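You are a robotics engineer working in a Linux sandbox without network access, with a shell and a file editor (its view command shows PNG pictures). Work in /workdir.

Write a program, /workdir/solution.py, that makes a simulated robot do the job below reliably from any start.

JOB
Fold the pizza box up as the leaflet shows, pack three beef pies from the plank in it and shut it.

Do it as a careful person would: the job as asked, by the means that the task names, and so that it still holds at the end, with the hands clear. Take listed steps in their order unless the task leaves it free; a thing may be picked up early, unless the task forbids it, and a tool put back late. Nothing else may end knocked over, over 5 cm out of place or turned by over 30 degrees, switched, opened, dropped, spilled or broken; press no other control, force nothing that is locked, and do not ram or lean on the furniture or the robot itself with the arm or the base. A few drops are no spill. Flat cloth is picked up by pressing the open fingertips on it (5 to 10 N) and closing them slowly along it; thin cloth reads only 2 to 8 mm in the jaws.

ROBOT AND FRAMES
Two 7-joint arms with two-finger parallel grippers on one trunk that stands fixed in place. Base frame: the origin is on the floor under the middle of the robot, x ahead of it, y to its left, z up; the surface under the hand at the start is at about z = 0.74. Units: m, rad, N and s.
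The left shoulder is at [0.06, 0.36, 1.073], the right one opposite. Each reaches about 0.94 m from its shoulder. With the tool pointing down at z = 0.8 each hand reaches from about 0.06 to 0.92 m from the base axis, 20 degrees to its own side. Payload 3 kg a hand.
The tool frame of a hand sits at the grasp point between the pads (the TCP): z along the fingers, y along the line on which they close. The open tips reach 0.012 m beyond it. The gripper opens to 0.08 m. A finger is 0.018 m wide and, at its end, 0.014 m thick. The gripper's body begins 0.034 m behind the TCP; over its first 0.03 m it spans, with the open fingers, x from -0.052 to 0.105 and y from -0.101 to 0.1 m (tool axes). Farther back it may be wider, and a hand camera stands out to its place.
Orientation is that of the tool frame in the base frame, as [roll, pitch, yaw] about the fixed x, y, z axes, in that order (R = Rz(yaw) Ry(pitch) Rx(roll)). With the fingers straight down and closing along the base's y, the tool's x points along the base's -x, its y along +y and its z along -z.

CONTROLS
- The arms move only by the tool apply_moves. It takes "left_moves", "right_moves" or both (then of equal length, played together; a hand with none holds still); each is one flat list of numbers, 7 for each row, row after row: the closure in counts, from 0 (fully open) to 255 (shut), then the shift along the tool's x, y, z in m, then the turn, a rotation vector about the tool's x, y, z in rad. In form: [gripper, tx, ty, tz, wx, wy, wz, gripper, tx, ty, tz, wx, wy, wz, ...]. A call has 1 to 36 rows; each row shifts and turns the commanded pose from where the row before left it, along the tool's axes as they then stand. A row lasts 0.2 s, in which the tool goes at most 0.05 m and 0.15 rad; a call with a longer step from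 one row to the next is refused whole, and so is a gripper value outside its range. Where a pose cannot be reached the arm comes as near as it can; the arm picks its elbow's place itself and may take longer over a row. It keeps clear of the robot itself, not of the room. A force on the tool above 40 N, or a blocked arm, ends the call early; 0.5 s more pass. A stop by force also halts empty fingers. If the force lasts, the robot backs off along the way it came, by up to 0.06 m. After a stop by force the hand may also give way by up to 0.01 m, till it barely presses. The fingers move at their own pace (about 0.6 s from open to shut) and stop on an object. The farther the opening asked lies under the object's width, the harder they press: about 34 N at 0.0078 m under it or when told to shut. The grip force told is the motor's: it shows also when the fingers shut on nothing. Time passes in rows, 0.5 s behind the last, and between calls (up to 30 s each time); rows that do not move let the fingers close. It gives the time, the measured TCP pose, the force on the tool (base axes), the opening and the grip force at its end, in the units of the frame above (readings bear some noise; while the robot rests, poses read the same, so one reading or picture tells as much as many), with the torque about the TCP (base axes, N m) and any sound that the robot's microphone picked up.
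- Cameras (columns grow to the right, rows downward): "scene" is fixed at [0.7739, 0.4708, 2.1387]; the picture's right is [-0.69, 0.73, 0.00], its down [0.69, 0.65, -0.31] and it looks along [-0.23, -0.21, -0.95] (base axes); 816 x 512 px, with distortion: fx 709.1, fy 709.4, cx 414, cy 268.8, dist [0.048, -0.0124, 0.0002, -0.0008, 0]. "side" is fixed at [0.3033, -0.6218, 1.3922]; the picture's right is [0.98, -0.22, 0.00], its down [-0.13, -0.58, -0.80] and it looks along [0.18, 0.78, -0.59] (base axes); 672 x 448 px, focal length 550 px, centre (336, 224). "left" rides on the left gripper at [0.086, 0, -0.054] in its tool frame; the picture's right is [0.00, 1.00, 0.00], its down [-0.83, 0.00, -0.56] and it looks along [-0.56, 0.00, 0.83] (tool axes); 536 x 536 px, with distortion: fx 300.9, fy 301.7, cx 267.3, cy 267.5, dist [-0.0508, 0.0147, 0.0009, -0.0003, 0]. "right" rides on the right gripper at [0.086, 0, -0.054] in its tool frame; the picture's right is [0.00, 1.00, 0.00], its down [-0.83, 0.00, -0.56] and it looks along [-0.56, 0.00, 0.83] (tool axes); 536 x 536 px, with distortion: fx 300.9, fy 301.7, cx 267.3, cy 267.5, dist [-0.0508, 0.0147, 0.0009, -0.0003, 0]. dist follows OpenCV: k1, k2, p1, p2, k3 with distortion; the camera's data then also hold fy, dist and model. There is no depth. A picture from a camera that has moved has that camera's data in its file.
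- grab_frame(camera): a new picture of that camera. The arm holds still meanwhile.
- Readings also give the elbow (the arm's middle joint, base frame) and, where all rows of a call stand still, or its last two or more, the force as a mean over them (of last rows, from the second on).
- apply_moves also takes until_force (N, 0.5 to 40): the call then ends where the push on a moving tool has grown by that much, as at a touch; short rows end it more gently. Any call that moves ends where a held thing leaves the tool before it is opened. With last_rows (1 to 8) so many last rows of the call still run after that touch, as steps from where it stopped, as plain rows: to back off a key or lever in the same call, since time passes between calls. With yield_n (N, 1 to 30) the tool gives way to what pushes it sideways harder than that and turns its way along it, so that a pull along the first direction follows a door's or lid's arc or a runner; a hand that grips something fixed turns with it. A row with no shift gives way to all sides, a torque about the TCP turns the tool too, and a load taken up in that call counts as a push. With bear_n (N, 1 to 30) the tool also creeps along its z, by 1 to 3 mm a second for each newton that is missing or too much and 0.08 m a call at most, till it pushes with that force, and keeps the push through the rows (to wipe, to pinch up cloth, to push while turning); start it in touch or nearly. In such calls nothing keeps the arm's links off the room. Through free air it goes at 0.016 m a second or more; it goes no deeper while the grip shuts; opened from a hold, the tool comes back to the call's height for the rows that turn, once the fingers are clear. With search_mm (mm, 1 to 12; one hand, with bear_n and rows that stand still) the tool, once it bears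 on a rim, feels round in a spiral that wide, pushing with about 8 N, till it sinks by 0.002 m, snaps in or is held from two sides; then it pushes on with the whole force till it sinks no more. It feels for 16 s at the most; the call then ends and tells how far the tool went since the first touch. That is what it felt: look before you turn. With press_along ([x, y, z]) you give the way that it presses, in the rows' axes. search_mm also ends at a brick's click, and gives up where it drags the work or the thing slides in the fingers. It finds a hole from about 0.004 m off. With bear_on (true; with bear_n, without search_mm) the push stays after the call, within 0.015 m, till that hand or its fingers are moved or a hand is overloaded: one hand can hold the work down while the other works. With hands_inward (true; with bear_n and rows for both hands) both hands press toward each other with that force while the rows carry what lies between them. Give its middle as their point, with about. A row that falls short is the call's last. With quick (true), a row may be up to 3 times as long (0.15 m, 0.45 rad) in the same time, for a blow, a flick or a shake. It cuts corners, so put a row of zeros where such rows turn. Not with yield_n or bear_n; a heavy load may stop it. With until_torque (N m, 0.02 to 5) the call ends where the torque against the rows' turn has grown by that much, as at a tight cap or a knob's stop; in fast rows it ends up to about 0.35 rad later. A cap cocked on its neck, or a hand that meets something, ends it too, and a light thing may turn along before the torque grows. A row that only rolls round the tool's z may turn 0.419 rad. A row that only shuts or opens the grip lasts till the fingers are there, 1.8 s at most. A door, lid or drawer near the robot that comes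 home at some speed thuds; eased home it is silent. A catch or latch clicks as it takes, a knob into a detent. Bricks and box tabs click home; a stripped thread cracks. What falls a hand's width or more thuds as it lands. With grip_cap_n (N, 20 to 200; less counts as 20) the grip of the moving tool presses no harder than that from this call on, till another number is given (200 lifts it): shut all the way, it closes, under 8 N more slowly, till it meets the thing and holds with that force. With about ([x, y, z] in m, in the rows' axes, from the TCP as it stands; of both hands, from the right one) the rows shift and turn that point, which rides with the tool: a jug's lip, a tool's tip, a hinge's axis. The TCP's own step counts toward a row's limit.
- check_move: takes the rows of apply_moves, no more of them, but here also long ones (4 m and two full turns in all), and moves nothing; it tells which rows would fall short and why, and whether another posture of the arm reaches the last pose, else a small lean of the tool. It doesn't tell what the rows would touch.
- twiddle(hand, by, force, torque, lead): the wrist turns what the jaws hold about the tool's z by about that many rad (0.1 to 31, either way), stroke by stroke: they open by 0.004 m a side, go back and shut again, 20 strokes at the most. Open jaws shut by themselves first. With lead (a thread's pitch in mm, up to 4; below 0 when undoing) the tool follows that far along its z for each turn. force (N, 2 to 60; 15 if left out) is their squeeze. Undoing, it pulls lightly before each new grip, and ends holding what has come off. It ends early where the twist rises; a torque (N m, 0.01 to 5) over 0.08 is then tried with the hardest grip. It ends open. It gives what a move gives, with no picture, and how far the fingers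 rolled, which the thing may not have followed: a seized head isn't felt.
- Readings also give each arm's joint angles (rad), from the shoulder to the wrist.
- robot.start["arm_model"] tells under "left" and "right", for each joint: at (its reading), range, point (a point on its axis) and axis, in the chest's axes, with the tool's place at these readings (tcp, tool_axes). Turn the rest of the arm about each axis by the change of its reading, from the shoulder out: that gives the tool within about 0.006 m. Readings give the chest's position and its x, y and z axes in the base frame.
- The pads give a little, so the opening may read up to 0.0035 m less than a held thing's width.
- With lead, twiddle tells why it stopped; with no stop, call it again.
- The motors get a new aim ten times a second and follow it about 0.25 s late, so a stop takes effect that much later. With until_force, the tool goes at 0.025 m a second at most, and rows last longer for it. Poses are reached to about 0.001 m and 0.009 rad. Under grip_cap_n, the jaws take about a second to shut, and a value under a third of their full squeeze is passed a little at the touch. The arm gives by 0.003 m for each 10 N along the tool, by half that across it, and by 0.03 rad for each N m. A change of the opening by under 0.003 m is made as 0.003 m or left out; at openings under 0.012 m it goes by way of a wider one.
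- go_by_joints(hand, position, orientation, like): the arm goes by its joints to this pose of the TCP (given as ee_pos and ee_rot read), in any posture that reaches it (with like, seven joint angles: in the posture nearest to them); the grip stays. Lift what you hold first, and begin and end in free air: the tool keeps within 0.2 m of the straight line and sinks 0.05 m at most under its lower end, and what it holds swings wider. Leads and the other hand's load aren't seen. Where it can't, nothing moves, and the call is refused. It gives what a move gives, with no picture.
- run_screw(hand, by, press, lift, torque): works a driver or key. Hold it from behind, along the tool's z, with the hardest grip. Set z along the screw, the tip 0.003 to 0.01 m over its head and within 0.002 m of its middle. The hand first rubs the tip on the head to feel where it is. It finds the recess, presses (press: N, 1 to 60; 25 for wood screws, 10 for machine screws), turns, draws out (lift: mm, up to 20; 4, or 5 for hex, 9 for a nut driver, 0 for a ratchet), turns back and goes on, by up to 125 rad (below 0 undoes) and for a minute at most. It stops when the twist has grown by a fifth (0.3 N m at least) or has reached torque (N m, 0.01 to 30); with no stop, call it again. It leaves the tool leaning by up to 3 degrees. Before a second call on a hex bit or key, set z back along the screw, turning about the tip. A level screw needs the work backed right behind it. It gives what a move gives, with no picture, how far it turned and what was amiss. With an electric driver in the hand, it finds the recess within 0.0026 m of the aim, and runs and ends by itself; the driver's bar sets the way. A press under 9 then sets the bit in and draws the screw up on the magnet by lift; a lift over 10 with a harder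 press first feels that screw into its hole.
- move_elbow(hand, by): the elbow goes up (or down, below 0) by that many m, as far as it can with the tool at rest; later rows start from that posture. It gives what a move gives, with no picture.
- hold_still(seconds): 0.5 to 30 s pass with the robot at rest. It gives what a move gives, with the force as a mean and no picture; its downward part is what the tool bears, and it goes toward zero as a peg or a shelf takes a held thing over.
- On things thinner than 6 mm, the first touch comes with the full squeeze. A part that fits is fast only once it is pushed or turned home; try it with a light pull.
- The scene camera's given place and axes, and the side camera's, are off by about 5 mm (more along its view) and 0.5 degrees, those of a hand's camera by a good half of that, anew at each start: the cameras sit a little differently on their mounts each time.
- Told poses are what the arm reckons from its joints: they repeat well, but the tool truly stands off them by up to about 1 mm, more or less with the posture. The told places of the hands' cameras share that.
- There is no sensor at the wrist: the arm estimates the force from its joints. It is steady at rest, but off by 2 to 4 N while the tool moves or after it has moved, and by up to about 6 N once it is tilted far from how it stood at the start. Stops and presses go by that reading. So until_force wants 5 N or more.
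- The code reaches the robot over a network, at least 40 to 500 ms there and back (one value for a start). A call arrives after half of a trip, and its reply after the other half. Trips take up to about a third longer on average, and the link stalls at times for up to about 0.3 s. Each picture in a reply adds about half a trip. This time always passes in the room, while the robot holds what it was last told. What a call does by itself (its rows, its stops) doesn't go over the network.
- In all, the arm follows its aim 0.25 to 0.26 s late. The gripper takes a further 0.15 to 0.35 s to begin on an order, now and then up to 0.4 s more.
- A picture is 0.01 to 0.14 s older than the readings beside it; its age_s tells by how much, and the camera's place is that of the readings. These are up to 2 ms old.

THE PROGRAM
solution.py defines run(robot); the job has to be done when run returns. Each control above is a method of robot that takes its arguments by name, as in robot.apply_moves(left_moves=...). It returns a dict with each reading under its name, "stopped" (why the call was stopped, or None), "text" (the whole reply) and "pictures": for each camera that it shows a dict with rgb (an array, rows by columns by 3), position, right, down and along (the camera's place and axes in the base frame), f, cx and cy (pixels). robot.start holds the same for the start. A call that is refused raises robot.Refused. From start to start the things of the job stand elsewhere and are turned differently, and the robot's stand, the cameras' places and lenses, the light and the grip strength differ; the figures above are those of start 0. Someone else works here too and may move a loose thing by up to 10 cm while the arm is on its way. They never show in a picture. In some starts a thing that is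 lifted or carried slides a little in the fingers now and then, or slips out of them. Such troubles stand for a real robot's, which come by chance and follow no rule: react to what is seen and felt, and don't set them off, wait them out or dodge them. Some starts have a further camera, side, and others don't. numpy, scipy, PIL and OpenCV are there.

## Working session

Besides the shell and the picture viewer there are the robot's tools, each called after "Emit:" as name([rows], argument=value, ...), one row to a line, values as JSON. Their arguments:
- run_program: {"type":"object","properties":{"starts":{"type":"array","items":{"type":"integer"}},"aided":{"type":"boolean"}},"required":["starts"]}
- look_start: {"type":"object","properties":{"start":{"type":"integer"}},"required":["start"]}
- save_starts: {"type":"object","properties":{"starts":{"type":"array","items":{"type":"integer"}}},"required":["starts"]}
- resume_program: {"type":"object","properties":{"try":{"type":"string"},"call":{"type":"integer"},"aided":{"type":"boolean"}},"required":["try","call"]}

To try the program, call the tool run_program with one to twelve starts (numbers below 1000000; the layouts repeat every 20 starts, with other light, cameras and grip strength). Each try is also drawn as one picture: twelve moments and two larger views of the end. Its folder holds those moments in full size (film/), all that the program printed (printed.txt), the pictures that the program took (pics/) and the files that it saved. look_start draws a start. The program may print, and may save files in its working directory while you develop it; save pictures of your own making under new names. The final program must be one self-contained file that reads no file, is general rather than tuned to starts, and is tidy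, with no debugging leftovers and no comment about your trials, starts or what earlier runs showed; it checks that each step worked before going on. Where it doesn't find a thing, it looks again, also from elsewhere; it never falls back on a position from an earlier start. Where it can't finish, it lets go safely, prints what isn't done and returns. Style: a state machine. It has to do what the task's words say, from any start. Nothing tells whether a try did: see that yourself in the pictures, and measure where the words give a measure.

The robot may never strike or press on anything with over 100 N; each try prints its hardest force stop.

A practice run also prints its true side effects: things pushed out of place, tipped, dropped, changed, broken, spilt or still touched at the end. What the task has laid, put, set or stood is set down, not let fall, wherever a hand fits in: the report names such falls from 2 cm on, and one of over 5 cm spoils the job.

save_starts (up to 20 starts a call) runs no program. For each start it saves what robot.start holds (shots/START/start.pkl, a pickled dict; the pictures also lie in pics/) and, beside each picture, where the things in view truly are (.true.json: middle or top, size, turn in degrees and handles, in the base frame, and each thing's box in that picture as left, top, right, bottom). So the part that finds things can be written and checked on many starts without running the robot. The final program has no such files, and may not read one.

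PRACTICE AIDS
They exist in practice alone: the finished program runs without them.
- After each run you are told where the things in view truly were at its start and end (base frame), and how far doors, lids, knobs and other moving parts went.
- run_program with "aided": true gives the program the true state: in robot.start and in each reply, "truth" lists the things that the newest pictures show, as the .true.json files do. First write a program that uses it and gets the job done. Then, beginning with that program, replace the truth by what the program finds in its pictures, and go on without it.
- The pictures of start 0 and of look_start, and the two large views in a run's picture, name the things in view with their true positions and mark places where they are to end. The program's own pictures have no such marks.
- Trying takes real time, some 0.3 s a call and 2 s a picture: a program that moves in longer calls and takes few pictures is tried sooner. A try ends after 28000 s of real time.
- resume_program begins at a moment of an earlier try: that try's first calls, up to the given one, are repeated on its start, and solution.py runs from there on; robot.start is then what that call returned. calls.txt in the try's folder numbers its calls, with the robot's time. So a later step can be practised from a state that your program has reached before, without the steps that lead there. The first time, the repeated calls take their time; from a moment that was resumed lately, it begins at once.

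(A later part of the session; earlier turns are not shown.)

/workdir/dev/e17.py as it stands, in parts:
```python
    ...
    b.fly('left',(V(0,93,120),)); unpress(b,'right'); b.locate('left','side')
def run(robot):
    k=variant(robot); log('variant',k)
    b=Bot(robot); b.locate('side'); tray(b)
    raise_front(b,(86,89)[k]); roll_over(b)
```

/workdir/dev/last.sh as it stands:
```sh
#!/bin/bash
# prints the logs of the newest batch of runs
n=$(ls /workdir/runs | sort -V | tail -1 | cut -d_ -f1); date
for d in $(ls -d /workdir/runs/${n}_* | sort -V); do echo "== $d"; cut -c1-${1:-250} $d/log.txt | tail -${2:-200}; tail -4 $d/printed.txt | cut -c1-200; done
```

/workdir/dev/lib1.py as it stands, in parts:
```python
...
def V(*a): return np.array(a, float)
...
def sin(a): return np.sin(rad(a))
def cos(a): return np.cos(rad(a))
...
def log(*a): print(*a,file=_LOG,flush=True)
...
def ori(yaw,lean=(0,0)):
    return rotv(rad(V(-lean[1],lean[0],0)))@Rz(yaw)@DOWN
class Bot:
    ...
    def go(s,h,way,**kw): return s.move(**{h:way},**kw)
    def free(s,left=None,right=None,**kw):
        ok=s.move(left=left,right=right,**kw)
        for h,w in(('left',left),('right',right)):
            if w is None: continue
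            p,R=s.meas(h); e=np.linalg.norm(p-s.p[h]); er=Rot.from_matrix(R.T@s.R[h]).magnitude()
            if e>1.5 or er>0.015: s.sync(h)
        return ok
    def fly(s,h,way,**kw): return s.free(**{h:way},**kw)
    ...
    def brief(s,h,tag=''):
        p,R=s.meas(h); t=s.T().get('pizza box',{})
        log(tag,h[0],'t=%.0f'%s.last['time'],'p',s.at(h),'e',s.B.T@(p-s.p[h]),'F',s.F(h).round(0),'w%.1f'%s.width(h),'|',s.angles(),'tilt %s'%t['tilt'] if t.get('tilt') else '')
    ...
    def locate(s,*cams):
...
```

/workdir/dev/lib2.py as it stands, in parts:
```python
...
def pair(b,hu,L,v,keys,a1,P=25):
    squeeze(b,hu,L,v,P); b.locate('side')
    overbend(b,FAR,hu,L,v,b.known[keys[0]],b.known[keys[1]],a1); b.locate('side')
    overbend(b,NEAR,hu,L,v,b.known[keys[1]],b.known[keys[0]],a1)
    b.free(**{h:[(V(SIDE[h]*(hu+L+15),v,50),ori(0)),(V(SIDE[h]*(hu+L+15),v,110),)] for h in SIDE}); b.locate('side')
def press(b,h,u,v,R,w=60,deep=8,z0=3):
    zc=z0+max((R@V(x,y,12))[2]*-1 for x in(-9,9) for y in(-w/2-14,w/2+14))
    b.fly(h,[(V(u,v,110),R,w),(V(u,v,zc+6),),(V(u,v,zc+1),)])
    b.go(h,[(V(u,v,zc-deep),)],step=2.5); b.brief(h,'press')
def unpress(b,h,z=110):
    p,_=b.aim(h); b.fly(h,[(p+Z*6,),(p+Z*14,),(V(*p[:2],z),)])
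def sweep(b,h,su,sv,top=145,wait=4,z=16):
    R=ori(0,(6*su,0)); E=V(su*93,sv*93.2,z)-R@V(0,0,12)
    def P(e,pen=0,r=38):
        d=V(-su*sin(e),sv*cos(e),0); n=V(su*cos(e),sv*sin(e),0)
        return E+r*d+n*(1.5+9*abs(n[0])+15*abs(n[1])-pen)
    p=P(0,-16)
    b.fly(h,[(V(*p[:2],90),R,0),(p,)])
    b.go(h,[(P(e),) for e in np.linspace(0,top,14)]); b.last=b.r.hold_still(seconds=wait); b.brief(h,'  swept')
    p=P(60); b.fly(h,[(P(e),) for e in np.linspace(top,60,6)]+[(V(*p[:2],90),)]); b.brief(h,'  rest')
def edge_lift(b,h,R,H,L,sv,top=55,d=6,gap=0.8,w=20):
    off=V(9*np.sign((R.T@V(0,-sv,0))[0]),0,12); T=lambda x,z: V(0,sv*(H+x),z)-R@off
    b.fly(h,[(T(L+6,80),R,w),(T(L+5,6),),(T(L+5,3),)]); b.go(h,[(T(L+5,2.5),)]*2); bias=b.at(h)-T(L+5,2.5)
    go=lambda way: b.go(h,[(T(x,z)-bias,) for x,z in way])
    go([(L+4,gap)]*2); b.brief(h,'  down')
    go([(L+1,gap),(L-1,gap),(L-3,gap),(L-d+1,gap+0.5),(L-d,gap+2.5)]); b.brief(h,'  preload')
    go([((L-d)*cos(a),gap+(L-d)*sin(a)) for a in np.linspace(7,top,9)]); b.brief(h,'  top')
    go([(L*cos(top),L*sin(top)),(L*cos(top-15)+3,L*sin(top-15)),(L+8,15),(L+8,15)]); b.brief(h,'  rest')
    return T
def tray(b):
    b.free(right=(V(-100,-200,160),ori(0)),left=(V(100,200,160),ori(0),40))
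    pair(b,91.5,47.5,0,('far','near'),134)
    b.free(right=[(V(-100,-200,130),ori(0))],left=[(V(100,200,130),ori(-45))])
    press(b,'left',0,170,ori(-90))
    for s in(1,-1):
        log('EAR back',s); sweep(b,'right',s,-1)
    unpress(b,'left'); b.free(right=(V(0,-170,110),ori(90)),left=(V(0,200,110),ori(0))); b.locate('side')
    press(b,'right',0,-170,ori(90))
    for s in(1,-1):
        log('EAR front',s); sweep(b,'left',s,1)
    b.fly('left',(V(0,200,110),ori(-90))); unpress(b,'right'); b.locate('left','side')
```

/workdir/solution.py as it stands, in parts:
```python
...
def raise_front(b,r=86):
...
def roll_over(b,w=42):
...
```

```bash
cd /workdir; dev/last.sh 220 | grep -v "^down\|^lifted\|^13\|^21\|^top\|^rest"
```

```text
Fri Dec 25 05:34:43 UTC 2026
== /workdir/runs/027_start13
variant 0
box [462.3 -12.4] 3.0 
box [465.4 -12.6] 2.7 far=13.2 near=12.2
  over l t=26 p [74.9 -0.3 39.7] e [ 1.5 -0.3  1.7] F [ 1. -1.  2.] w40.1 | far=134.2 near=11.9 
  rest l t=28 p [155.7  -0.   47.3] e [-0.3 -0.  -0.2] F [-3. -1. -1.] w40.1 | far=78.8 near=12.1 
box [466.4 -13.2] 2.6 far=78.8 near=12.1
  over r t=42 p [-75.3   0.5  38.8] e [-1.9  0.5  0.8] F [-6.  1.  3.] w40.1 | far=81.7 near=135.5 nBe=-1.6 tilt 2
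  rest r t=44 p [-155.7   -0.3   47.4] e [ 0.3 -0.3 -0.1] F [ 0. -0. -1.] w40.1 | far=79.2 near=79.5 
box [464.6 -14.4] 2.7 far=78.8 near=79.5
press l t=51 p [ -0.  170.6  14.8] e [-0.   0.6  7.8] F [-5.  1. 21.] w60.2 | far=78.8 
EAR back 1
  STOP stopped in row 10 (left hand): the force on the tool passed its limit at 40 N (the reading
  swept r t=60 p [  61.9 -123.7   30.4] e [ 1.3 -2.1  0.1] F [0. 1. 1.] w0.0 | far=78.8 fBe=18.2 
  rest r t=62 p [  72.4 -130.9   90.1] e [0. 0. 0.] F [1. 1. 0.] w0.0 | far=78.8 fBe=18.6 
EAR back -1
  swept r t=72 p [-58.3 -72.3  27.4] e [-0.2 -0.2 -0.5] F [ 0. -1. -0.] w0.0 | far=78.8 near=79.2 fBe=18.6 
  rest r t=75 p [ -71.5 -128.8   89.5] e [-0.7 -0.2 -0.5] F [-1.  0. -1.] w0.0 | far=78.8 fBe=18.6 
box [420.1  22.5] -0.4 fBe=18.6
press r t=83 p [  -0.5 -169.8   14.9] e [-0.5  0.2  7.9] F [-6. -4. 24.] w60.0 | fBe=18.6 
EAR front 1
  STOP stopped in row 8 (right hand): the force on the tool passed its limit at 40 N (the reading
  swept l t=91 p [ 76.5 132.4  29. ] e [0.6 0.1 0. ] F [-2. -3. -1.] w0.0 | far=83.9 fFe=18.8 fBe=18.4 
  rest l t=93 p [ 70.7 129.2  90.7] e [-0.1  0.6  0.7] F [-3. -2. -2.] w0.0 | far=78.8 fFe=16.3 fBe=15.9 
EAR front -1
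  swept l t=106 p [-57.7  72.7  27.4] e [ 0.4  0.6 -0.5] F [-1. -3. -2.] w0.0 | far=78.8 fFe=16.3 fBe=15.9 
  rest l t=108 p [-71.1 129.3  89. ] e [-0.2  0.6 -1. ] F [-4. -3. -1.] w0.0 | far=78.8 fFe=16.3 fBe=15.9 
box [381.  -23.8] 6.1 far=78.8 fFe=16.3 fBe=15.9
press r t=119 p [  0.5 -71.5  15.9] e [0.5 0.5 8.8] F [-9. -4. 24.] w19.7 | far=78.8 near=78.9 fFe=16.3 fBe=15.9 
  down l t=123 p [ -0.  207.6  12.9] e [ 0.5  0.1 -0.6] F [-1. -3. -1.] w19.9 | far=78.8 near=78.9 fFe=16.2 fBe=15.9 
  preload l t=124 p [  0.  204.1  14.1] e [ 0.5  6.2 -1.9] F [-1. 12. -1.] w20.2 | far=78.8 near=78.9 fFe=16.2 fBe=15.9 
  top l t=127 p [  0.1 187.6  48.2] e [0.6 5.1 1.4] F [-2. 13. 11.] w20.2 | far=78.8 near=78.9 fFe=16.2 fBe=15.9 top=12.4 inner=38.3 
  rest l t=128 p [  0.  211.8  27.4] e [ 0.5  0.3 -0.3] F [-2. -1.  0.] w19.9 | far=78.8 near=78.9 fFe=16.2 fBe=15.9 inner=15.1 
box [383.2 -24.8] 6.3 far=78.8 near=78.9 fFe=16.2 fBe=15.9 inner=15.1
  raise 28 l t=130 p [  0.7 182.9  41.7] e [0.7 2.3 0.2] F [-0.  4.  2.] w19.9 | far=78.8 near=78.9 fFe=16.2 fBe=15.9 top=14.5 inner=41.1 
  raise 52 l t=132 p [ -0.3 163.3  66.9] e [-0.3  5.7 -2. ] F [ 1. 12. -2.] w19.9 | far=74.1 near=78.9 fFe=17.8 fBe=15.9 front=2.4 top=11.4 inner=66.1 back=3.7 tilt 4
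  STOP stopped in row 4 (right hand): the force on the tool passed its limit at 44 N (the reading
  raise 76 l t=133 p [ -0.2 152.   74.7] e [0. 0. 0.] F [-1. -2. -0.] w19.9 | far=73.4 near=74.5 fFe=16.1 fBe=15.9 top=2.2 inner=34.1 
  raise 100 l t=134 p [-0.6 90.4 85.7] e [-0.6  0.6 -0.1] F [-1. -1. -1.] w19.9 | far=73.4 near=74.5 fFe=16.1 fBe=15.9 top=2.2 inner=32.7 
  held l t=138 p [-0.7 90.5 85.7] e [-0.7  0.8 -0.1] F [-1. -1. -1.] w19.9 | far=73.4 near=74.5 fFe=16.1 fBe=15.9 top=2.2 inner=32.7 
  rest l t=140 p [ -0.5 190.9 120. ] e [-0.5  0.9  0. ] F [-1. -2. -1.] w19.9 | far=73.4 near=74.5 fFe=16.1 fBe=15.9 top=2.2 inner=32.7 
box [386.8 -48.4] 7.0 fFe=16.1 fBe=15.9 top=2.2 inner=32.7
press r t=148 p [   0.6 -170.    14.9] e [0.6 0.  7.9] F [-7. -1. 27.] w59.5 | fFe=16.1 fBe=15.9 top=2.2 inner=32.7 
  roll (105, 73) l t=151 p [ -1.  140.3  84.6] e [-1.   0.3 -0.4] F [-2. -3. -1.] w42.0 | fFe=16.1 fBe=15.9 top=2.2 inner=32.7 
  roll (62, 62) l t=153 p [-1.4 98.  73.8] e [-1.4  1.  -0.2] F [-2. -0.  0.] w42.0 | fFe=16.1 fBe=15.9 top=2.2 inner=32.7 
  roll (48, 44) l t=154 p [-1.6 83.1 56. ] e [-1.6  0.1  0. ] F [-3. -2. -2.] w42.0 | fFe=16.1 fBe=15.9 top=2.2 inner=32.7 
  roll (48, 26) l t=156 p [-1.2 84.  38. ] e [-1.2  1.   0. ] F [-1. -3. -1.] w42.0 | fFe=16.1 fBe=15.9 top=2.2 inner=32.7 
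  roll (50, 15) l t=156 p [-1.2 85.2 26.8] e [-1.2  0.2 -0.2] F [-1. -2.  0.] w42.0 | fFe=16.1 fBe=15.9 top=2.2 inner=32.7 
  close 32 l t=158 p [-1.6 86.7 27.3] e [-1.6 -0.3  0.3] F [-1. -2.  0.] w31.9 | fFe=16.1 fBe=15.9 top=2.2 inner=32.7 
  close 22 l t=159 p [-1.3 92.2 27.3] e [-1.3  0.2  0.3] F [-2. -2. -0.] w22.1 | fFe=16.1 fBe=15.9 top=2.2 inner=32.7 
  close 14 l t=160 p [-1.3 94.1 27.1] e [-1.3  0.1  0.1] F [-1. -2. -1.] w13.9 | fFe=16.1 fBe=15.9 top=2.2 inner=32.7 
  close 8 l t=161 p [-1.3 97.5 27.3] e [-1.3  0.5  0.3] F [-1. -2. -1.] w7.9 | fFe=16.1 fBe=15.9 top=2.2 inner=32.7 
  close 4 l t=163 p [-0.9 99.2 26.9] e [-0.9  0.2 -0.1] F [-2. -2. -1.] w4.1 | fFe=16.1 fBe=15.9 top=2.2 inner=32.7 
  open l t=164 p [-1.2 99.4 27. ] e [-1.2  0.4  0. ] F [-2. -2. -1.] w40.1 | fFe=16.1 fBe=15.9 top=2.2 inner=32.7 
box [386.9 -48.6] 7.2 near=74.5 fFe=16.1 fBe=15.9 top=2.2 inner=32.7
== /workdir/runs/027_start33
variant 1
box [462.2 -12.4] 2.9 
box [461.8 -12.4] 2.9 far=14.3 near=12.8
  over l t=27 p [75.1 -0.7 40.4] e [ 1.7 -0.7  2.4] F [4. 0. 5.] w40.0 | far=132.9 near=12.4 
  rest l t=28 p [155.8  -0.4  47.5] e [-0.2 -0.4  0. ] F [-1. -0.  1.] w40.0 | far=77.9 near=12.5 
box [462.4 -12.4] 2.7 far=77.9 near=12.5
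  over r t=42 p [-74.5   0.2  39. ] e [-1.1  0.2  1. ] F [-5. -1.  2.] w40.0 | far=96.0 near=134.1 
  rest r t=44 p [-156.1    0.5   47.5] e [-0.1  0.5  0. ] F [ 0. -1.  0.] w40.0 | far=79.0 near=78.7 
box [460.2 -13.2] 3.0 far=77.9 near=78.7
press l t=52 p [  0.1 169.6  14.9] e [ 0.1 -0.4  7.9] F [-5.  4. 25.] w60.2 | near=78.7 
EAR back 1
  STOP stopped in row 11 (left hand): the force on the tool passed its limit at 40 N (the reading
  swept r t=61 p [  57.6 -114.5   30.9] e [ 0.3  0.3 -0.1] F [ 1. -3. -0.] w0.0 | far=88.0 fBe=29.5 
  STOP stopped in row 3 (left hand): the force on the tool passed its limit at 40 N (the readings
  rest r t=62 p [ 58.5 -88.6  29.8] e [0. 0. 0.] F [-2.  1. -1.] w0.0 | far=78.4 fBe=20.3 
EAR back -1
  swept r t=72 p [-57.8 -74.   27.5] e [ 0.3 -1.9 -0.4] F [-0. -0.  0.] w0.0 | far=76.7 fBe=20.2 
  rest r t=74 p [ -71.  -130.6   89.2] e [0. 0. 0.] F [-1.  1. -1.] w0.0 | far=76.7 fBe=20.2 
box [384.7  58.9] -13.1 far=76.7 fBe=20.2
press r t=83 p [  -0.  -169.4   14.9] e [-0.   0.6  7.9] F [-3. -6. 20.] w60.2 | fBe=20.2 
EAR front 1
  STOP stopped in row 9 (right hand): the force on the tool passed its limit at 40 N (the reading
  swept l t=92 p [ 67.1 128.1  31.2] e [0.5 0.4 0.7] F [0. 1. 1.] w0.0 | far=81.5 fFe=21.8 fBe=20.1 
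  rest l t=94 p [ 71.2 129.4  90.3] e [0.4 0.8 0.3] F [ 1.  1. -0.] w0.0 | far=78.0 fFe=20.1 fBe=17.2 
EAR front -1
  swept l t=107 p [-57.3  71.9  27.7] e [ 0.8 -0.2 -0.2] F [-0.  0.  1.] w0.0 | far=77.9 fFe=20.0 fBe=17.2 
  rest l t=109 p [-70.9 128.1  90. ] e [-0.  -0.6  0. ] F [1. 0. 1.] w0.0 | far=77.9 fFe=20.0 fBe=17.2 
box [337.9  21.9] -6.6 far=77.9 near=77.9 fFe=20.0 fBe=17.2
press r t=120 p [  0.2 -71.3  15.7] e [0.2 0.7 8.6] F [-4. -6. 19.] w20.4 | far=77.9 near=77.9 fFe=20.0 fBe=17.2 
  down l t=124 p [  0.  208.7  13.4] e [0.2 0.2 0.1] F [-0.  1.  3.] w19.9 | far=77.9 near=77.9 fFe=20.0 fBe=17.2 
  preload l t=125 p [  0.2 204.3  15.5] e [ 0.4  5.3 -0.3] F [-0. 16.  2.] w19.9 | far=77.9 near=77.9 fFe=20.0 fBe=17.2 
  top l t=128 p [  0.2 188.3  48.3] e [0.3 4.8 1.7] F [-1. 15. 11.] w19.9 | far=77.9 near=77.9 fFe=20.0 fBe=17.2 top=13.2 inner=36.9 
  rest l t=129 p [  0.5 212.4  27.5] e [ 0.6 -0.1  0. ] F [-0. -1.  2.] w19.9 | far=77.9 near=77.9 fFe=20.0 fBe=17.2 top=1.6 inner=14.4 
box [338.  21.] -6.4 far=77.9 near=77.9 fFe=20.0 fBe=17.2 top=1.6 inner=14.4
  raise 28 l t=132 p [  0.5 184.8  43.4] e [0.5 1.6 0.5] F [-2.  8.  2.] w19.9 | far=77.9 near=77.9 fFe=20.0 fBe=17.2 front=2.2 top=15.4 inner=38.7 
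  raise 52 l t=133 p [  0.  161.3  70.2] e [ 0.   1.9 -1. ] F [ 1.  6. -3.] w19.9 | far=76.8 near=77.9 fFe=20.9 fBe=17.2 front=2.4 top=22.2 inner=60.3 back=2.1 tilt 2
  STOP stopped in row 4 (right hand): the force on the tool passed its limit at 40 N (the reading
  raise 76 l t=134 p [  0.1 138.3  82.9] e [0. 0. 0.] F [-1. -0.  1.] w19.9 | far=70.2 near=63.0 fFe=19.6 fBe=17.2 top=6.7 inner=30.4 
  raise 100 l t=136 p [-0.2 89.9 88.6] e [-0.2  0.7 -0.1] F [-1.  1.  2.] w19.9 | far=70.2 near=63.0 fFe=19.6 fBe=17.2 top=6.7 inner=30.4 
  held l t=140 p [-0.3 89.8 88.7] e [-0.3  0.7 -0. ] F [-1.  1.  2.] w19.9 | far=70.2 near=63.0 fFe=19.6 fBe=17.2 top=6.7 inner=30.4 
  rest l t=142 p [ -0.  190.4 119.4] e [-0.   0.4 -0.6] F [ 1. -0.  1.] w19.9 | far=70.2 near=63.1 fFe=19.6 fBe=17.2 top=6.7 inner=30.4 
box [338.  18.] -5.9 fFe=19.6 fBe=17.2 top=6.7 inner=30.4
press r t=151 p [  -0.5 -169.6   14.9] e [-0.5  0.4  7.9] F [-3. -5. 24.] w60.2 | fFe=19.6 fBe=17.2 top=6.7 inner=30.4 
  roll (105, 73) l t=154 p [ -0.5 140.5  85.5] e [-0.5  0.5  0.5] F [-1.  2.  1.] w42.0 | fFe=19.6 fBe=17.2 top=6.7 inner=30.4 
  roll (62, 62) l t=156 p [ 0.4 97.6 73.5] e [ 0.4  0.6 -0.5] F [0. 1. 1.] w42.0 | far=70.2 fFe=19.6 fBe=17.2 top=6.7 inner=30.4 
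  roll (48, 44) l t=157 p [-0.3 83.5 55.5] e [-0.3  0.5 -0.5] F [ 0. -0.  3.] w42.0 | far=70.2 fFe=19.6 fBe=17.2 top=6.7 inner=30.4 
  roll (48, 26) l t=158 p [-0.1 83.5 37.5] e [-0.1  0.5 -0.5] F [-0. -0.  2.] w42.0 | far=70.2 fFe=19.6 fBe=17.2 top=6.7 inner=30.4 
  roll (50, 15) l t=159 p [-0.2 85.3 26.7] e [-0.2  0.3 -0.3] F [-0. -1.  2.] w42.0 | far=70.2 fFe=19.6 fBe=17.2 top=6.7 inner=30.4 
  close 32 l t=161 p [-0.2 87.9 26.7] e [-0.2  0.9 -0.3] F [ 0. -1.  2.] w31.9 | far=70.2 fFe=19.6 fBe=17.2 top=6.7 inner=30.4 
  close 22 l t=162 p [-0.1 92.3 26.9] e [-0.1  0.3 -0.1] F [ 0. -2.  1.] w22.1 | far=70.2 fFe=19.6 fBe=17.2 top=6.7 inner=30.4 
  close 14 l t=163 p [-0.  94.1 27.1] e [-0.   0.1  0.1] F [-0. -1.  2.] w14.0 | far=70.2 fFe=19.6 fBe=17.2 top=6.7 inner=30.4 
  close 8 l t=164 p [ 0.1 97.  27.5] e [0.1 0.  0.5] F [-0. -2.  1.] w8.1 | far=70.2 fFe=19.6 fBe=17.2 top=6.7 inner=30.4 
  close 4 l t=166 p [ 0.2 99.2 26.7] e [ 0.2  0.2 -0.3] F [-1. -2.  2.] w3.9 | far=70.2 fFe=19.6 fBe=17.2 top=6.7 inner=30.4 
  open l t=168 p [ 0.  99.2 26.9] e [ 0.   0.2 -0.1] F [-1. -2.  2.] w40.0 | far=70.2 fFe=19.6 fBe=17.2 top=6.7 inner=30.4 
box [338.   17.9] -6.0 far=70.2 fFe=19.6 fBe=17.2 top=6.7 inner=30.4
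```

```bash
cd /workdir; python3 - <<'EOF'
s=open('dev/lib2.py').read()
a=s.index('def sweep'); e=s.index('def edge_lift')
s=s[:a]+'''def sweep(b,h,su,sv,top=145,wait=4,z=18):
    R=ori(0,(6*su,0)); E=V(su*93,sv*93.2,z)-R@V(0,0,12)
    def P(e,pen=0):
        d=V(-su*sin(e),sv*cos(e),0); n=V(su*cos(e),sv*sin(e),0)
        r=np.interp(e,[0,20,45,70,90,115,150],[58,62,63,60,56,55,54])
        return E+r*d+n*(1.5+9*abs(n[0])+16*abs(n[1])-pen)
    p=P(0,-16)
    b.fly(h,[(V(*p[:2],90),R,0),(p,)])
    for part in np.array_split(np.linspace(0,top,15),3):
        b.go(h,[(P(e),) for e in part]); b.brief(h,'  e %.0f'%part[-1])
    b.last=b.r.hold_still(seconds=wait)
    p=P(70); b.fly(h,[(P(e),) for e in np.linspace(top,70,6)]+[(V(*p[:2],90),)]); b.brief(h,'  rest')
'''+s[e:]
s=s[:s.index('def tray')]+'''def sides(b):
    b.free(right=(V(-100,-200,160),ori(0)),left=(V(100,200,160),ori(0),40))
    pair(b,91.5,47.5,0,('far','near'),134)
def ears(b):
    b.fly('right',[(V(-150,-200,130),ori(45)),(V(0,-300,110),ori(90))])
    press(b,'right',0,-300,ori(90),w=80,deep=9)
    for s in(1,-1):
        log('EAR back',s); sweep(b,'left',s,-1)
    b.fly('left',(V(0,130,110),ori(0))); unpress(b,'right'); b.locate('side')
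    press(b,'right',0,-160,ori(90),w=80,deep=9)
    for s in(1,-1):
        log('EAR front',s); sweep(b,'left',s,1)
    b.fly('left',(V(0,200,110),ori(-90))); unpress(b,'right'); b.locate('left','side')
'''
open('dev/lib2.py','w').write(s)
s=open('dev/e17.py').read()
s=s[:s.index('def run(robot)')]
open('dev/lib3.py','w').write(s)
EOF
grep -n "" runs/027_start13/calls.txt | sed -n 14,26p | cut -c1-150
```

```text
14:14 26.3 s hold_still
15:15 28.2 s apply_moves
16:16 28.3 s grab_frame
17:17 29.8 s apply_moves
18:18 34.0 s apply_moves
19:19 41.5 s hold_still
20:20 43.5 s apply_moves
21:21 44.9 s apply_moves
22:22 44.9 s grab_frame
23:23 46.9 s apply_moves
24:24 49.4 s apply_moves
25:25 50.8 s apply_moves
26:26 52.9 s apply_moves
```

```bash
cd /workdir; cat > dev/run.py <<'EOF'
def run(robot):
    b=Bot(robot); b.locate('side'); ears(b); raise_front(b,86); roll_over(b)
EOF
cat dev/lib1.py dev/lib2.py dev/lib3.py dev/run.py > solution.py
```

```text
(no output)
```

Emit:
resume_program(try="027_start13", call=21, aided=true)

```text
start 13: the program ran to its end; ended at 156 s after 77 calls; force stops 1, the hardest at 40 N; side effects: none; picture: runs/028_start13/film.png
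truly, at the start (base frame, m): pizza box middle [0.462, -0.012, 0.741], turned -177.0 degrees; beef pie middle [0.536, 0.318, 0.766], turned -100.0 degrees; pizza box inside top [0.462, -0.014, 0.743], turned -177.0 degrees; beef pie middle [0.344, 0.354, 0.766], turned -20.0 degrees; beef pie middle [0.438, 0.324, 0.766], turned -60.0 degrees; plank middle [0.439, 0.33, 0.746], turned 80.0 degrees; pizza box right side middle [0.347, -0.018, 0.741], turned to 0.0 degrees (shut 90.0, open 0.0); pizza box back wall middle [0.468, -0.133, 0.741], turned to -0.0 degrees (shut 90.0, open 0.0); pizza box right back ear middle [0.353, -0.138, 0.741], turned to 0.0 degrees (shut 90.0, open 0.0); pizza box front wall middle [0.456, 0.108, 0.741], turned to -0.0 degrees (shut 90.0, open 0.0); pizza box right front ear middle [0.341, 0.104, 0.741], turned to -0.0 degrees (shut 90.0, open 0.0); pizza box left side middle [0.578, -0.007, 0.741], turned to 0.0 degrees (shut 90.0, open 0.0); pizza box wall top middle [0.455, 0.136, 0.741], turned to -0.0 degrees (shut 90.0, open 0.0); pizza box left back ear middle [0.584, -0.127, 0.741], turned to 0.0 degrees (shut 90.0, open 0.0); pizza box inner wall middle [0.453, 0.162, 0.741], turned to 0.0 degrees (shut 90.0, open 0.0); pizza box lid middle [0.474, -0.248, 0.741], turned to 0.0 degrees (shut 90.0, open 0.0)
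truly, at the end (base frame, m): pizza box middle [0.472, -0.015, 0.742], turned -178.0 degrees; beef pie middle [0.536, 0.318, 0.766], turned -100.0 degrees; pizza box inside top [0.472, -0.017, 0.743], turned -178.0 degrees; beef pie middle [0.344, 0.354, 0.766], turned -20.0 degrees; beef pie middle [0.438, 0.324, 0.766], turned -60.0 degrees; pizza box front wall middle [0.467, 0.106, 0.742], turned to 0.1 degrees (shut 90.0, open 0.0); pizza box back wall middle [0.476, -0.136, 0.741], turned to -0.0 degrees (shut 90.0, open 0.0); pizza box wall top middle [0.466, 0.133, 0.742], turned to -0.0 degrees (shut 90.0, open 0.0); pizza box left back ear middle [0.551, -0.117, 0.772], turned to 64.1 degrees (shut 90.0, open 0.0); pizza box lid middle [0.481, -0.251, 0.741], turned to 0.0 degrees (shut 90.0, open 0.0); pizza box right front ear middle [0.371, 0.104, 0.765], turned to -1.3 degrees (shut 90.0, open 0.0); pizza box left front ear middle [0.566, 0.111, 0.764], turned to -0.2 degrees (shut 90.0, open 0.0); pizza box right back ear middle [0.38, -0.139, 0.765], turned to -1.3 degrees (shut 90.0, open 0.0); pizza box inner wall middle [0.465, 0.16, 0.742], turned to -0.0 degrees (shut 90.0, open 0.0); pizza box right side middle [0.376, -0.019, 0.765], turned to 79.4 degrees (shut 90.0, open 0.0); pizza box left side middle [0.57, -0.011, 0.765], turned to 72.8 degrees (shut 90.0, open 0.0)
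truly, parts that move: pizza box right side turns from 90 (shut) to 0 (open) degrees: 0 at the start, 0 to 135.5 on the way, 79.4 at the end; pizza box back wall turns from 90 (shut) to 0 (open) degrees: -0 at the start, -0.5 to 0.2 on the way, -0 at the end; pizza box right back ear turns from 90 (shut) to 0 (open) degrees: 0 at the start, -1.6 to 0 on the way, -1.3 at the end; pizza box front wall turns from 90 (shut) to 0 (open) degrees: -0 at the start, -0 to 0.3 on the way, 0.1 at the end; pizza box right front ear turns from 90 (shut) to 0 (open) degrees: -0 at the start, -1.5 to -0 on the way, -1.3 at the end; pizza box left side turns from 90 (shut) to 0 (open) degrees: 0 at the start, 0 to 134.2 on the way, 72.8 at the end; pizza box wall top turns from 90 (shut) to 0 (open) degrees: -0 at the start, -0 to -0 on the way, -0 at the end; pizza box left back ear turns from 90 (shut) to 0 (open) degrees: 0 at the start, -0.5 to 140.1 on the way, 64.1 at the end
```

```bash
cd /workdir; dev/last.sh 220
```

```text
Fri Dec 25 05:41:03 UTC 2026
== /workdir/runs/028_start13
box [464.6 -14.4] 2.7 far=78.8 near=79.5
press r t=52 p [   0.4 -299.3   14.7] e [0.4 0.7 8.7] F [-7. -1. 28.] w79.9 | far=78.8 
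EAR back 1
  e 41 l t=57 p [  68.2 -152.2   28.9] e [ 1.4  0.6 -1. ] F [-1. -3.  0.] w0.0 | far=89.4 near=79.5 fBe=38.2 
  e 93 l t=59 p [  38.4 -107.3   28.7] e [ 1.   0.8 -1.2] F [-5. -3.  1.] w0.0 | far=89.3 near=79.5 fBe=101.7 
  e 145 l t=60 p [ 49.4 -58.5  28.8] e [ 0.9  0.7 -1.1] F [-4. -2.  0.] w0.0 | far=77.7 near=79.5 fBe=140.1 
  rest l t=67 p [  45.9 -130.7   85.9] e [0. 0. 0.] F [-2. -2. -1.] w0.0 | far=72.8 near=79.5 fBe=64.0 
EAR back -1
  STOP  left hand out of reach, approached as far as the arm can: row 1 (row 1: the arm would meet the other arm; short by 0.027 m and 0.035 rad)
  STOP  left hand out of reach, approached as far as the arm can: row 1 (row 1: the arm would meet the other arm; short by 0.038 m and 0.0 rad)
  e 41 l t=69 p [  37.2 -132.8   86.2] e [0. 0. 0.] F [-2. -3.  0.] w0.0 | far=72.8 near=79.5 fBe=64.1 
  STOP  left hand out of reach, approached as far as the arm can: row 1 (row 1: the arm would meet the other arm; short by 0.037 m and 0.0 rad)
  e 93 l t=70 p [  36.8 -132.5   85.5] e [0. 0. 0.] F [-2. -3.  1.] w0.0 | far=72.8 near=79.5 fBe=64.1 
  STOP  left hand out of reach, approached as far as the arm can: row 1 (row 1: the arm would meet the other arm; short by 0.033 m and 0.0 rad)
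  e 145 l t=70 p [  36.7 -132.6   85.5] e [0. 0. 0.] F [-2. -3.  1.] w0.0 | far=72.8 near=79.5 fBe=64.1 
  STOP  left hand out of reach, approached as far as the arm can: row 1 (row 1: the arm would meet the other arm; short by 0.027 m and 0.0 rad)
  rest l t=76 p [  34.3 -130.    84.1] e [0. 0. 0.] F [-2. -3. -0.] w0.0 | far=72.8 near=79.5 fBe=64.1 
  STOP stopped in row 7 (left hand): the force on the tool passed its limit at 40 N (the readings the left forearm leant on something, up to 76 N
  NOTE the left forearm leant on something, up to 25 N
box [469.6 -14.1] 2.0 far=72.8 near=79.4
  NOTE the left forearm leant on something, up to 21 N
  NOTE the left forearm leant on something, up to 12 N
press r t=83 p [   0.2 -160.4   14.9] e [ 0.2 -0.4  8.9] F [-8. -3. 27.] w79.9 | far=72.8 near=79.4 fBe=64.1 
EAR front 1
  STOP stopped in row 2 (left hand): the arm was blocked (forearm on something outside); the comm the left forearm leant on something, up to 41 N
  STOP stopped in row 1 (left hand): the arm was blocked (forearm on something outside); the comm the left forearm leant on something, up to 24 N
  e 41 l t=85 p [  8.4  57.2 102.8] e [0. 0. 0.] F [-1. -2. -1.] w0.0 | far=72.8 near=79.4 fBe=64.1 
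  STOP stopped in row 2 (left hand): the arm was blocked (forearm on something outside); the comm the left forearm leant on something, up to 35 N
  e 93 l t=87 p [ 8.6 58.5 98.8] e [0. 0. 0.] F [-1. -2. -2.] w0.0 | far=72.8 near=79.4 fBe=64.1 
  STOP stopped in row 4 (left hand): the arm was blocked (forearm on something outside); the comm the left forearm leant on something, up to 36 N
  e 145 l t=89 p [24.1 80.9 57.5] e [0. 0. 0.] F [-1. -2. -2.] w0.0 | far=72.8 fBe=64.1 
  STOP stopped in row 7 (left hand): the arm was blocked (forearm on something outside); the comm the left forearm leant on something, up to 25 N
  rest l t=96 p [34.5 98.4 30.4] e [0. 0. 0.] F [-2. -2. -0.] w0.0 | far=72.8 fBe=64.1 
EAR front -1
  STOP stopped in row 4 (left hand): the arm was blocked; the commanded pose is now the measured  the left forearm leant on something, up to 46 N
  STOP stopped in row 3 (left hand): the arm was blocked (forearm on something outside); the comm the left forearm leant on something, up to 23 N
  e 41 l t=98 p [-42.2 122.2  47.3] e [0. 0. 0.] F [-1. -3. -0.] w0.0 | near=79.4 fBe=64.1 
  STOP stopped in row 2 (left hand): the arm was blocked (forearm on something outside); the comm the left forearm leant on something, up to 33 N
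  e 93 l t=99 p [-45.6 123.3  45.5] e [0. 0. 0.] F [-2. -2.  0.] w0.0 | near=79.4 fBe=64.1 
  NOTE the left forearm leant on something, up to 6 N
  e 145 l t=101 p [-47.9  60.1  30.7] e [0.5 0.9 0.8] F [-2. -2. -2.] w0.0 | near=79.4 fBe=64.1 
  STOP stopped in row 8 (left hand): the arm was blocked; the commanded pose is now the measured  the left forearm leant on something, up to 33 N
  rest l t=108 p [-45.  128.5  30.8] e [0. 0. 0.] F [-2. -2. -1.] w0.0 | near=79.4 fBe=64.1 
  STOP stopped in row 2 (left hand): the arm was blocked; the commanded pose is now the measured  the left forearm leant on something, up to 23 N
  NOTE the left forearm leant on something, up to 17 N
box [470.4 -14.4] 2.1 near=79.4 fBe=64.1
  NOTE the left forearm leant on something, up to 14 N
  NOTE the left forearm leant on something, up to 14 N
  NOTE the left forearm leant on something, up to 11 N
press r t=116 p [  0.9 -71.3  15.5] e [0.9 0.7 8.4] F [-7. -5. 26.] w19.7 | far=72.8 near=79.4 fBe=64.1 
  STOP stopped in row 2 (left hand): the arm was blocked (forearm on something outside); the comm the left forearm leant on something, up to 33 N
  STOP stopped in row 2 (left hand): the arm was blocked (forearm on something outside); the comm the left forearm leant on something, up to 35 N
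  STOP stopped in row 2 (left hand): the arm was blocked; the commanded pose is now the measured  the left forearm leant on something, up to 35 N
  down l t=119 p [-45.5 128.   34.5] e [0. 0. 0.] F [-1. -2. -1.] w19.9 | far=72.8 near=79.4 fBe=64.1 
  STOP stopped in row 2 (left hand): the arm was blocked (forearm on something outside); the comm the left forearm leant on something, up to 33 N
  preload l t=120 p [-45.2 128.5  33.9] e [0. 0. 0.] F [-1. -2. -2.] w19.9 | far=72.8 near=79.4 fBe=64.1 
  STOP stopped in row 2 (left hand): the arm was blocked (forearm on something outside); the comm the left forearm leant on something, up to 34 N
  top l t=120 p [-45.5 128.4  34. ] e [0. 0. 0.] F [-2. -3. -2.] w19.9 | far=72.8 near=79.4 fBe=64.1 
  STOP stopped in row 2 (left hand): the arm was blocked (forearm on something outside); the comm the left forearm leant on something, up to 29 N
  rest l t=121 p [-45.4 128.4  34.1] e [0. 0. 0.] F [-2. -3. -2.] w19.9 | far=72.8 near=79.4 fBe=64.1 
box [470.6 -14.4] 2.1 far=72.8 near=79.4 fBe=64.1
  STOP stopped in row 2 (left hand): the arm was blocked (forearm on something outside); the comm the left forearm leant on something, up to 37 N
  STOP stopped in row 2 (left hand): the arm was blocked (forearm on something outside); the comm the left forearm leant on something, up to 40 N
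  raise 28 l t=123 p [-45.  129.6  32.7] e [0. 0. 0.] F [-3. -3. -1.] w19.9 | far=72.8 near=79.4 fBe=64.1 
  STOP stopped in row 2 (left hand): the arm was blocked (forearm on something outside); the comm the left forearm leant on something, up to 34 N
  raise 52 l t=124 p [-46.1 128.9  33.3] e [0. 0. 0.] F [-4. -3. -1.] w19.9 | far=72.8 near=79.4 fBe=64.1 
  STOP stopped in row 2 (left hand): the arm was blocked (forearm on something outside); the comm the left forearm leant on something, up to 30 N
  raise 76 l t=125 p [-46.  128.6  35.1] e [0. 0. 0.] F [-3. -3. -1.] w19.9 | far=72.8 near=79.4 fBe=64.1 
  STOP stopped in row 2 (left hand): the arm was blocked; the commanded pose is now the measured  left hand out of reach, approached as far as the arm can: row 2 (row 2: the arm would meet the other arm; short by 0.035 m
  raise 100 l t=126 p [-33.5 124.4  49.5] e [0. 0. 0.] F [-3. -2. -2.] w19.9 | far=72.8 near=79.4 fBe=64.1 
  held l t=129 p [-33.7 124.2  49.3] e [-0.2 -0.2 -0.2] F [-3. -2. -2.] w19.9 | far=72.8 near=79.4 fBe=64.1 
  STOP  left hand out of reach, approached as far as the arm can: row 1 (row 1: the arm would meet the other arm; short by 0.017 m and 0.0 rad) the left forearm leant on something, up to 6 N
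  rest l t=130 p [-27.1 120.4  56.7] e [0. 0. 0.] F [-3. -2. -1.] w19.9 | far=72.8 near=79.4 fBe=64.1 
  STOP stopped in row 2 (left hand): the arm was blocked; the commanded pose is now the measured  the left forearm leant on something, up to 14 N
box [471.4 -14.6] 2.2 far=72.8 near=79.4 fBe=64.1
  NOTE the left forearm leant on something, up to 9 N
press r t=138 p [  -0.1 -170.    14.8] e [-0.1  0.   7.8] F [-5. -2. 22.] w59.8 | fBe=64.1 
  STOP stopped in row 2 (left hand): the arm was blocked; the commanded pose is now the measured  the left forearm leant on something, up to 17 N
  STOP stopped in row 2 (left hand): the arm was blocked; the commanded pose is now the measured  the left forearm leant on something, up to 17 N
  roll (105, 73) l t=140 p [-28.1 123.8  60.2] e [0. 0. 0.] F [-3. -1. -1.] w42.0 | fBe=64.1 
  STOP stopped in row 4 (left hand): the arm was blocked (forearm on something outside); the comm the left forearm leant on something, up to 33 N
  roll (62, 62) l t=141 p [-18.8 120.9  69.9] e [0. 0. 0.] F [-2. -1. -1.] w42.0 | fBe=64.1 
  NOTE the left forearm leant on something, up to 11 N
  roll (48, 44) l t=143 p [ 0.2 83.5 56.1] e [0.2 0.5 0.1] F [-1. -2.  0.] w42.0 | fBe=64.1 
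  roll (48, 26) l t=144 p [ 0.4 83.8 37.5] e [ 0.4  0.8 -0.5] F [ 0. -2.  0.] w42.0 | fBe=64.1 
  roll (50, 15) l t=145 p [-0.2 85.8 27.1] e [-0.2  0.8  0.1] F [-1. -2.  0.] w42.0 | fBe=64.1 
  close 32 l t=146 p [ 0.2 87.7 26.9] e [ 0.2  0.7 -0.1] F [-1. -2.  0.] w31.9 | fBe=64.1 
  close 22 l t=147 p [ 0.3 92.9 27.1] e [0.3 0.9 0.1] F [-2. -1.  0.] w22.1 | fBe=64.1 
  close 14 l t=149 p [-0.1 94.4 27. ] e [-0.1  0.4  0. ] F [-2. -2.  0.] w13.9 | fBe=64.1 
  close 8 l t=150 p [-0.2 97.4 26.8] e [-0.2  0.4 -0.2] F [-2. -2.  1.] w7.9 | fBe=64.1 
  close 4 l t=152 p [  0.2 100.2  27. ] e [0.2 1.2 0. ] F [-3. -3.  0.] w4.3 | fBe=64.1 
  open l t=153 p [  0.1 100.2  27. ] e [0.1 1.2 0. ] F [-3. -3.  0.] w40.3 | fBe=64.1 
box [471.6 -15.2] 2.0 far=72.8 near=79.4 fBe=64.1
```

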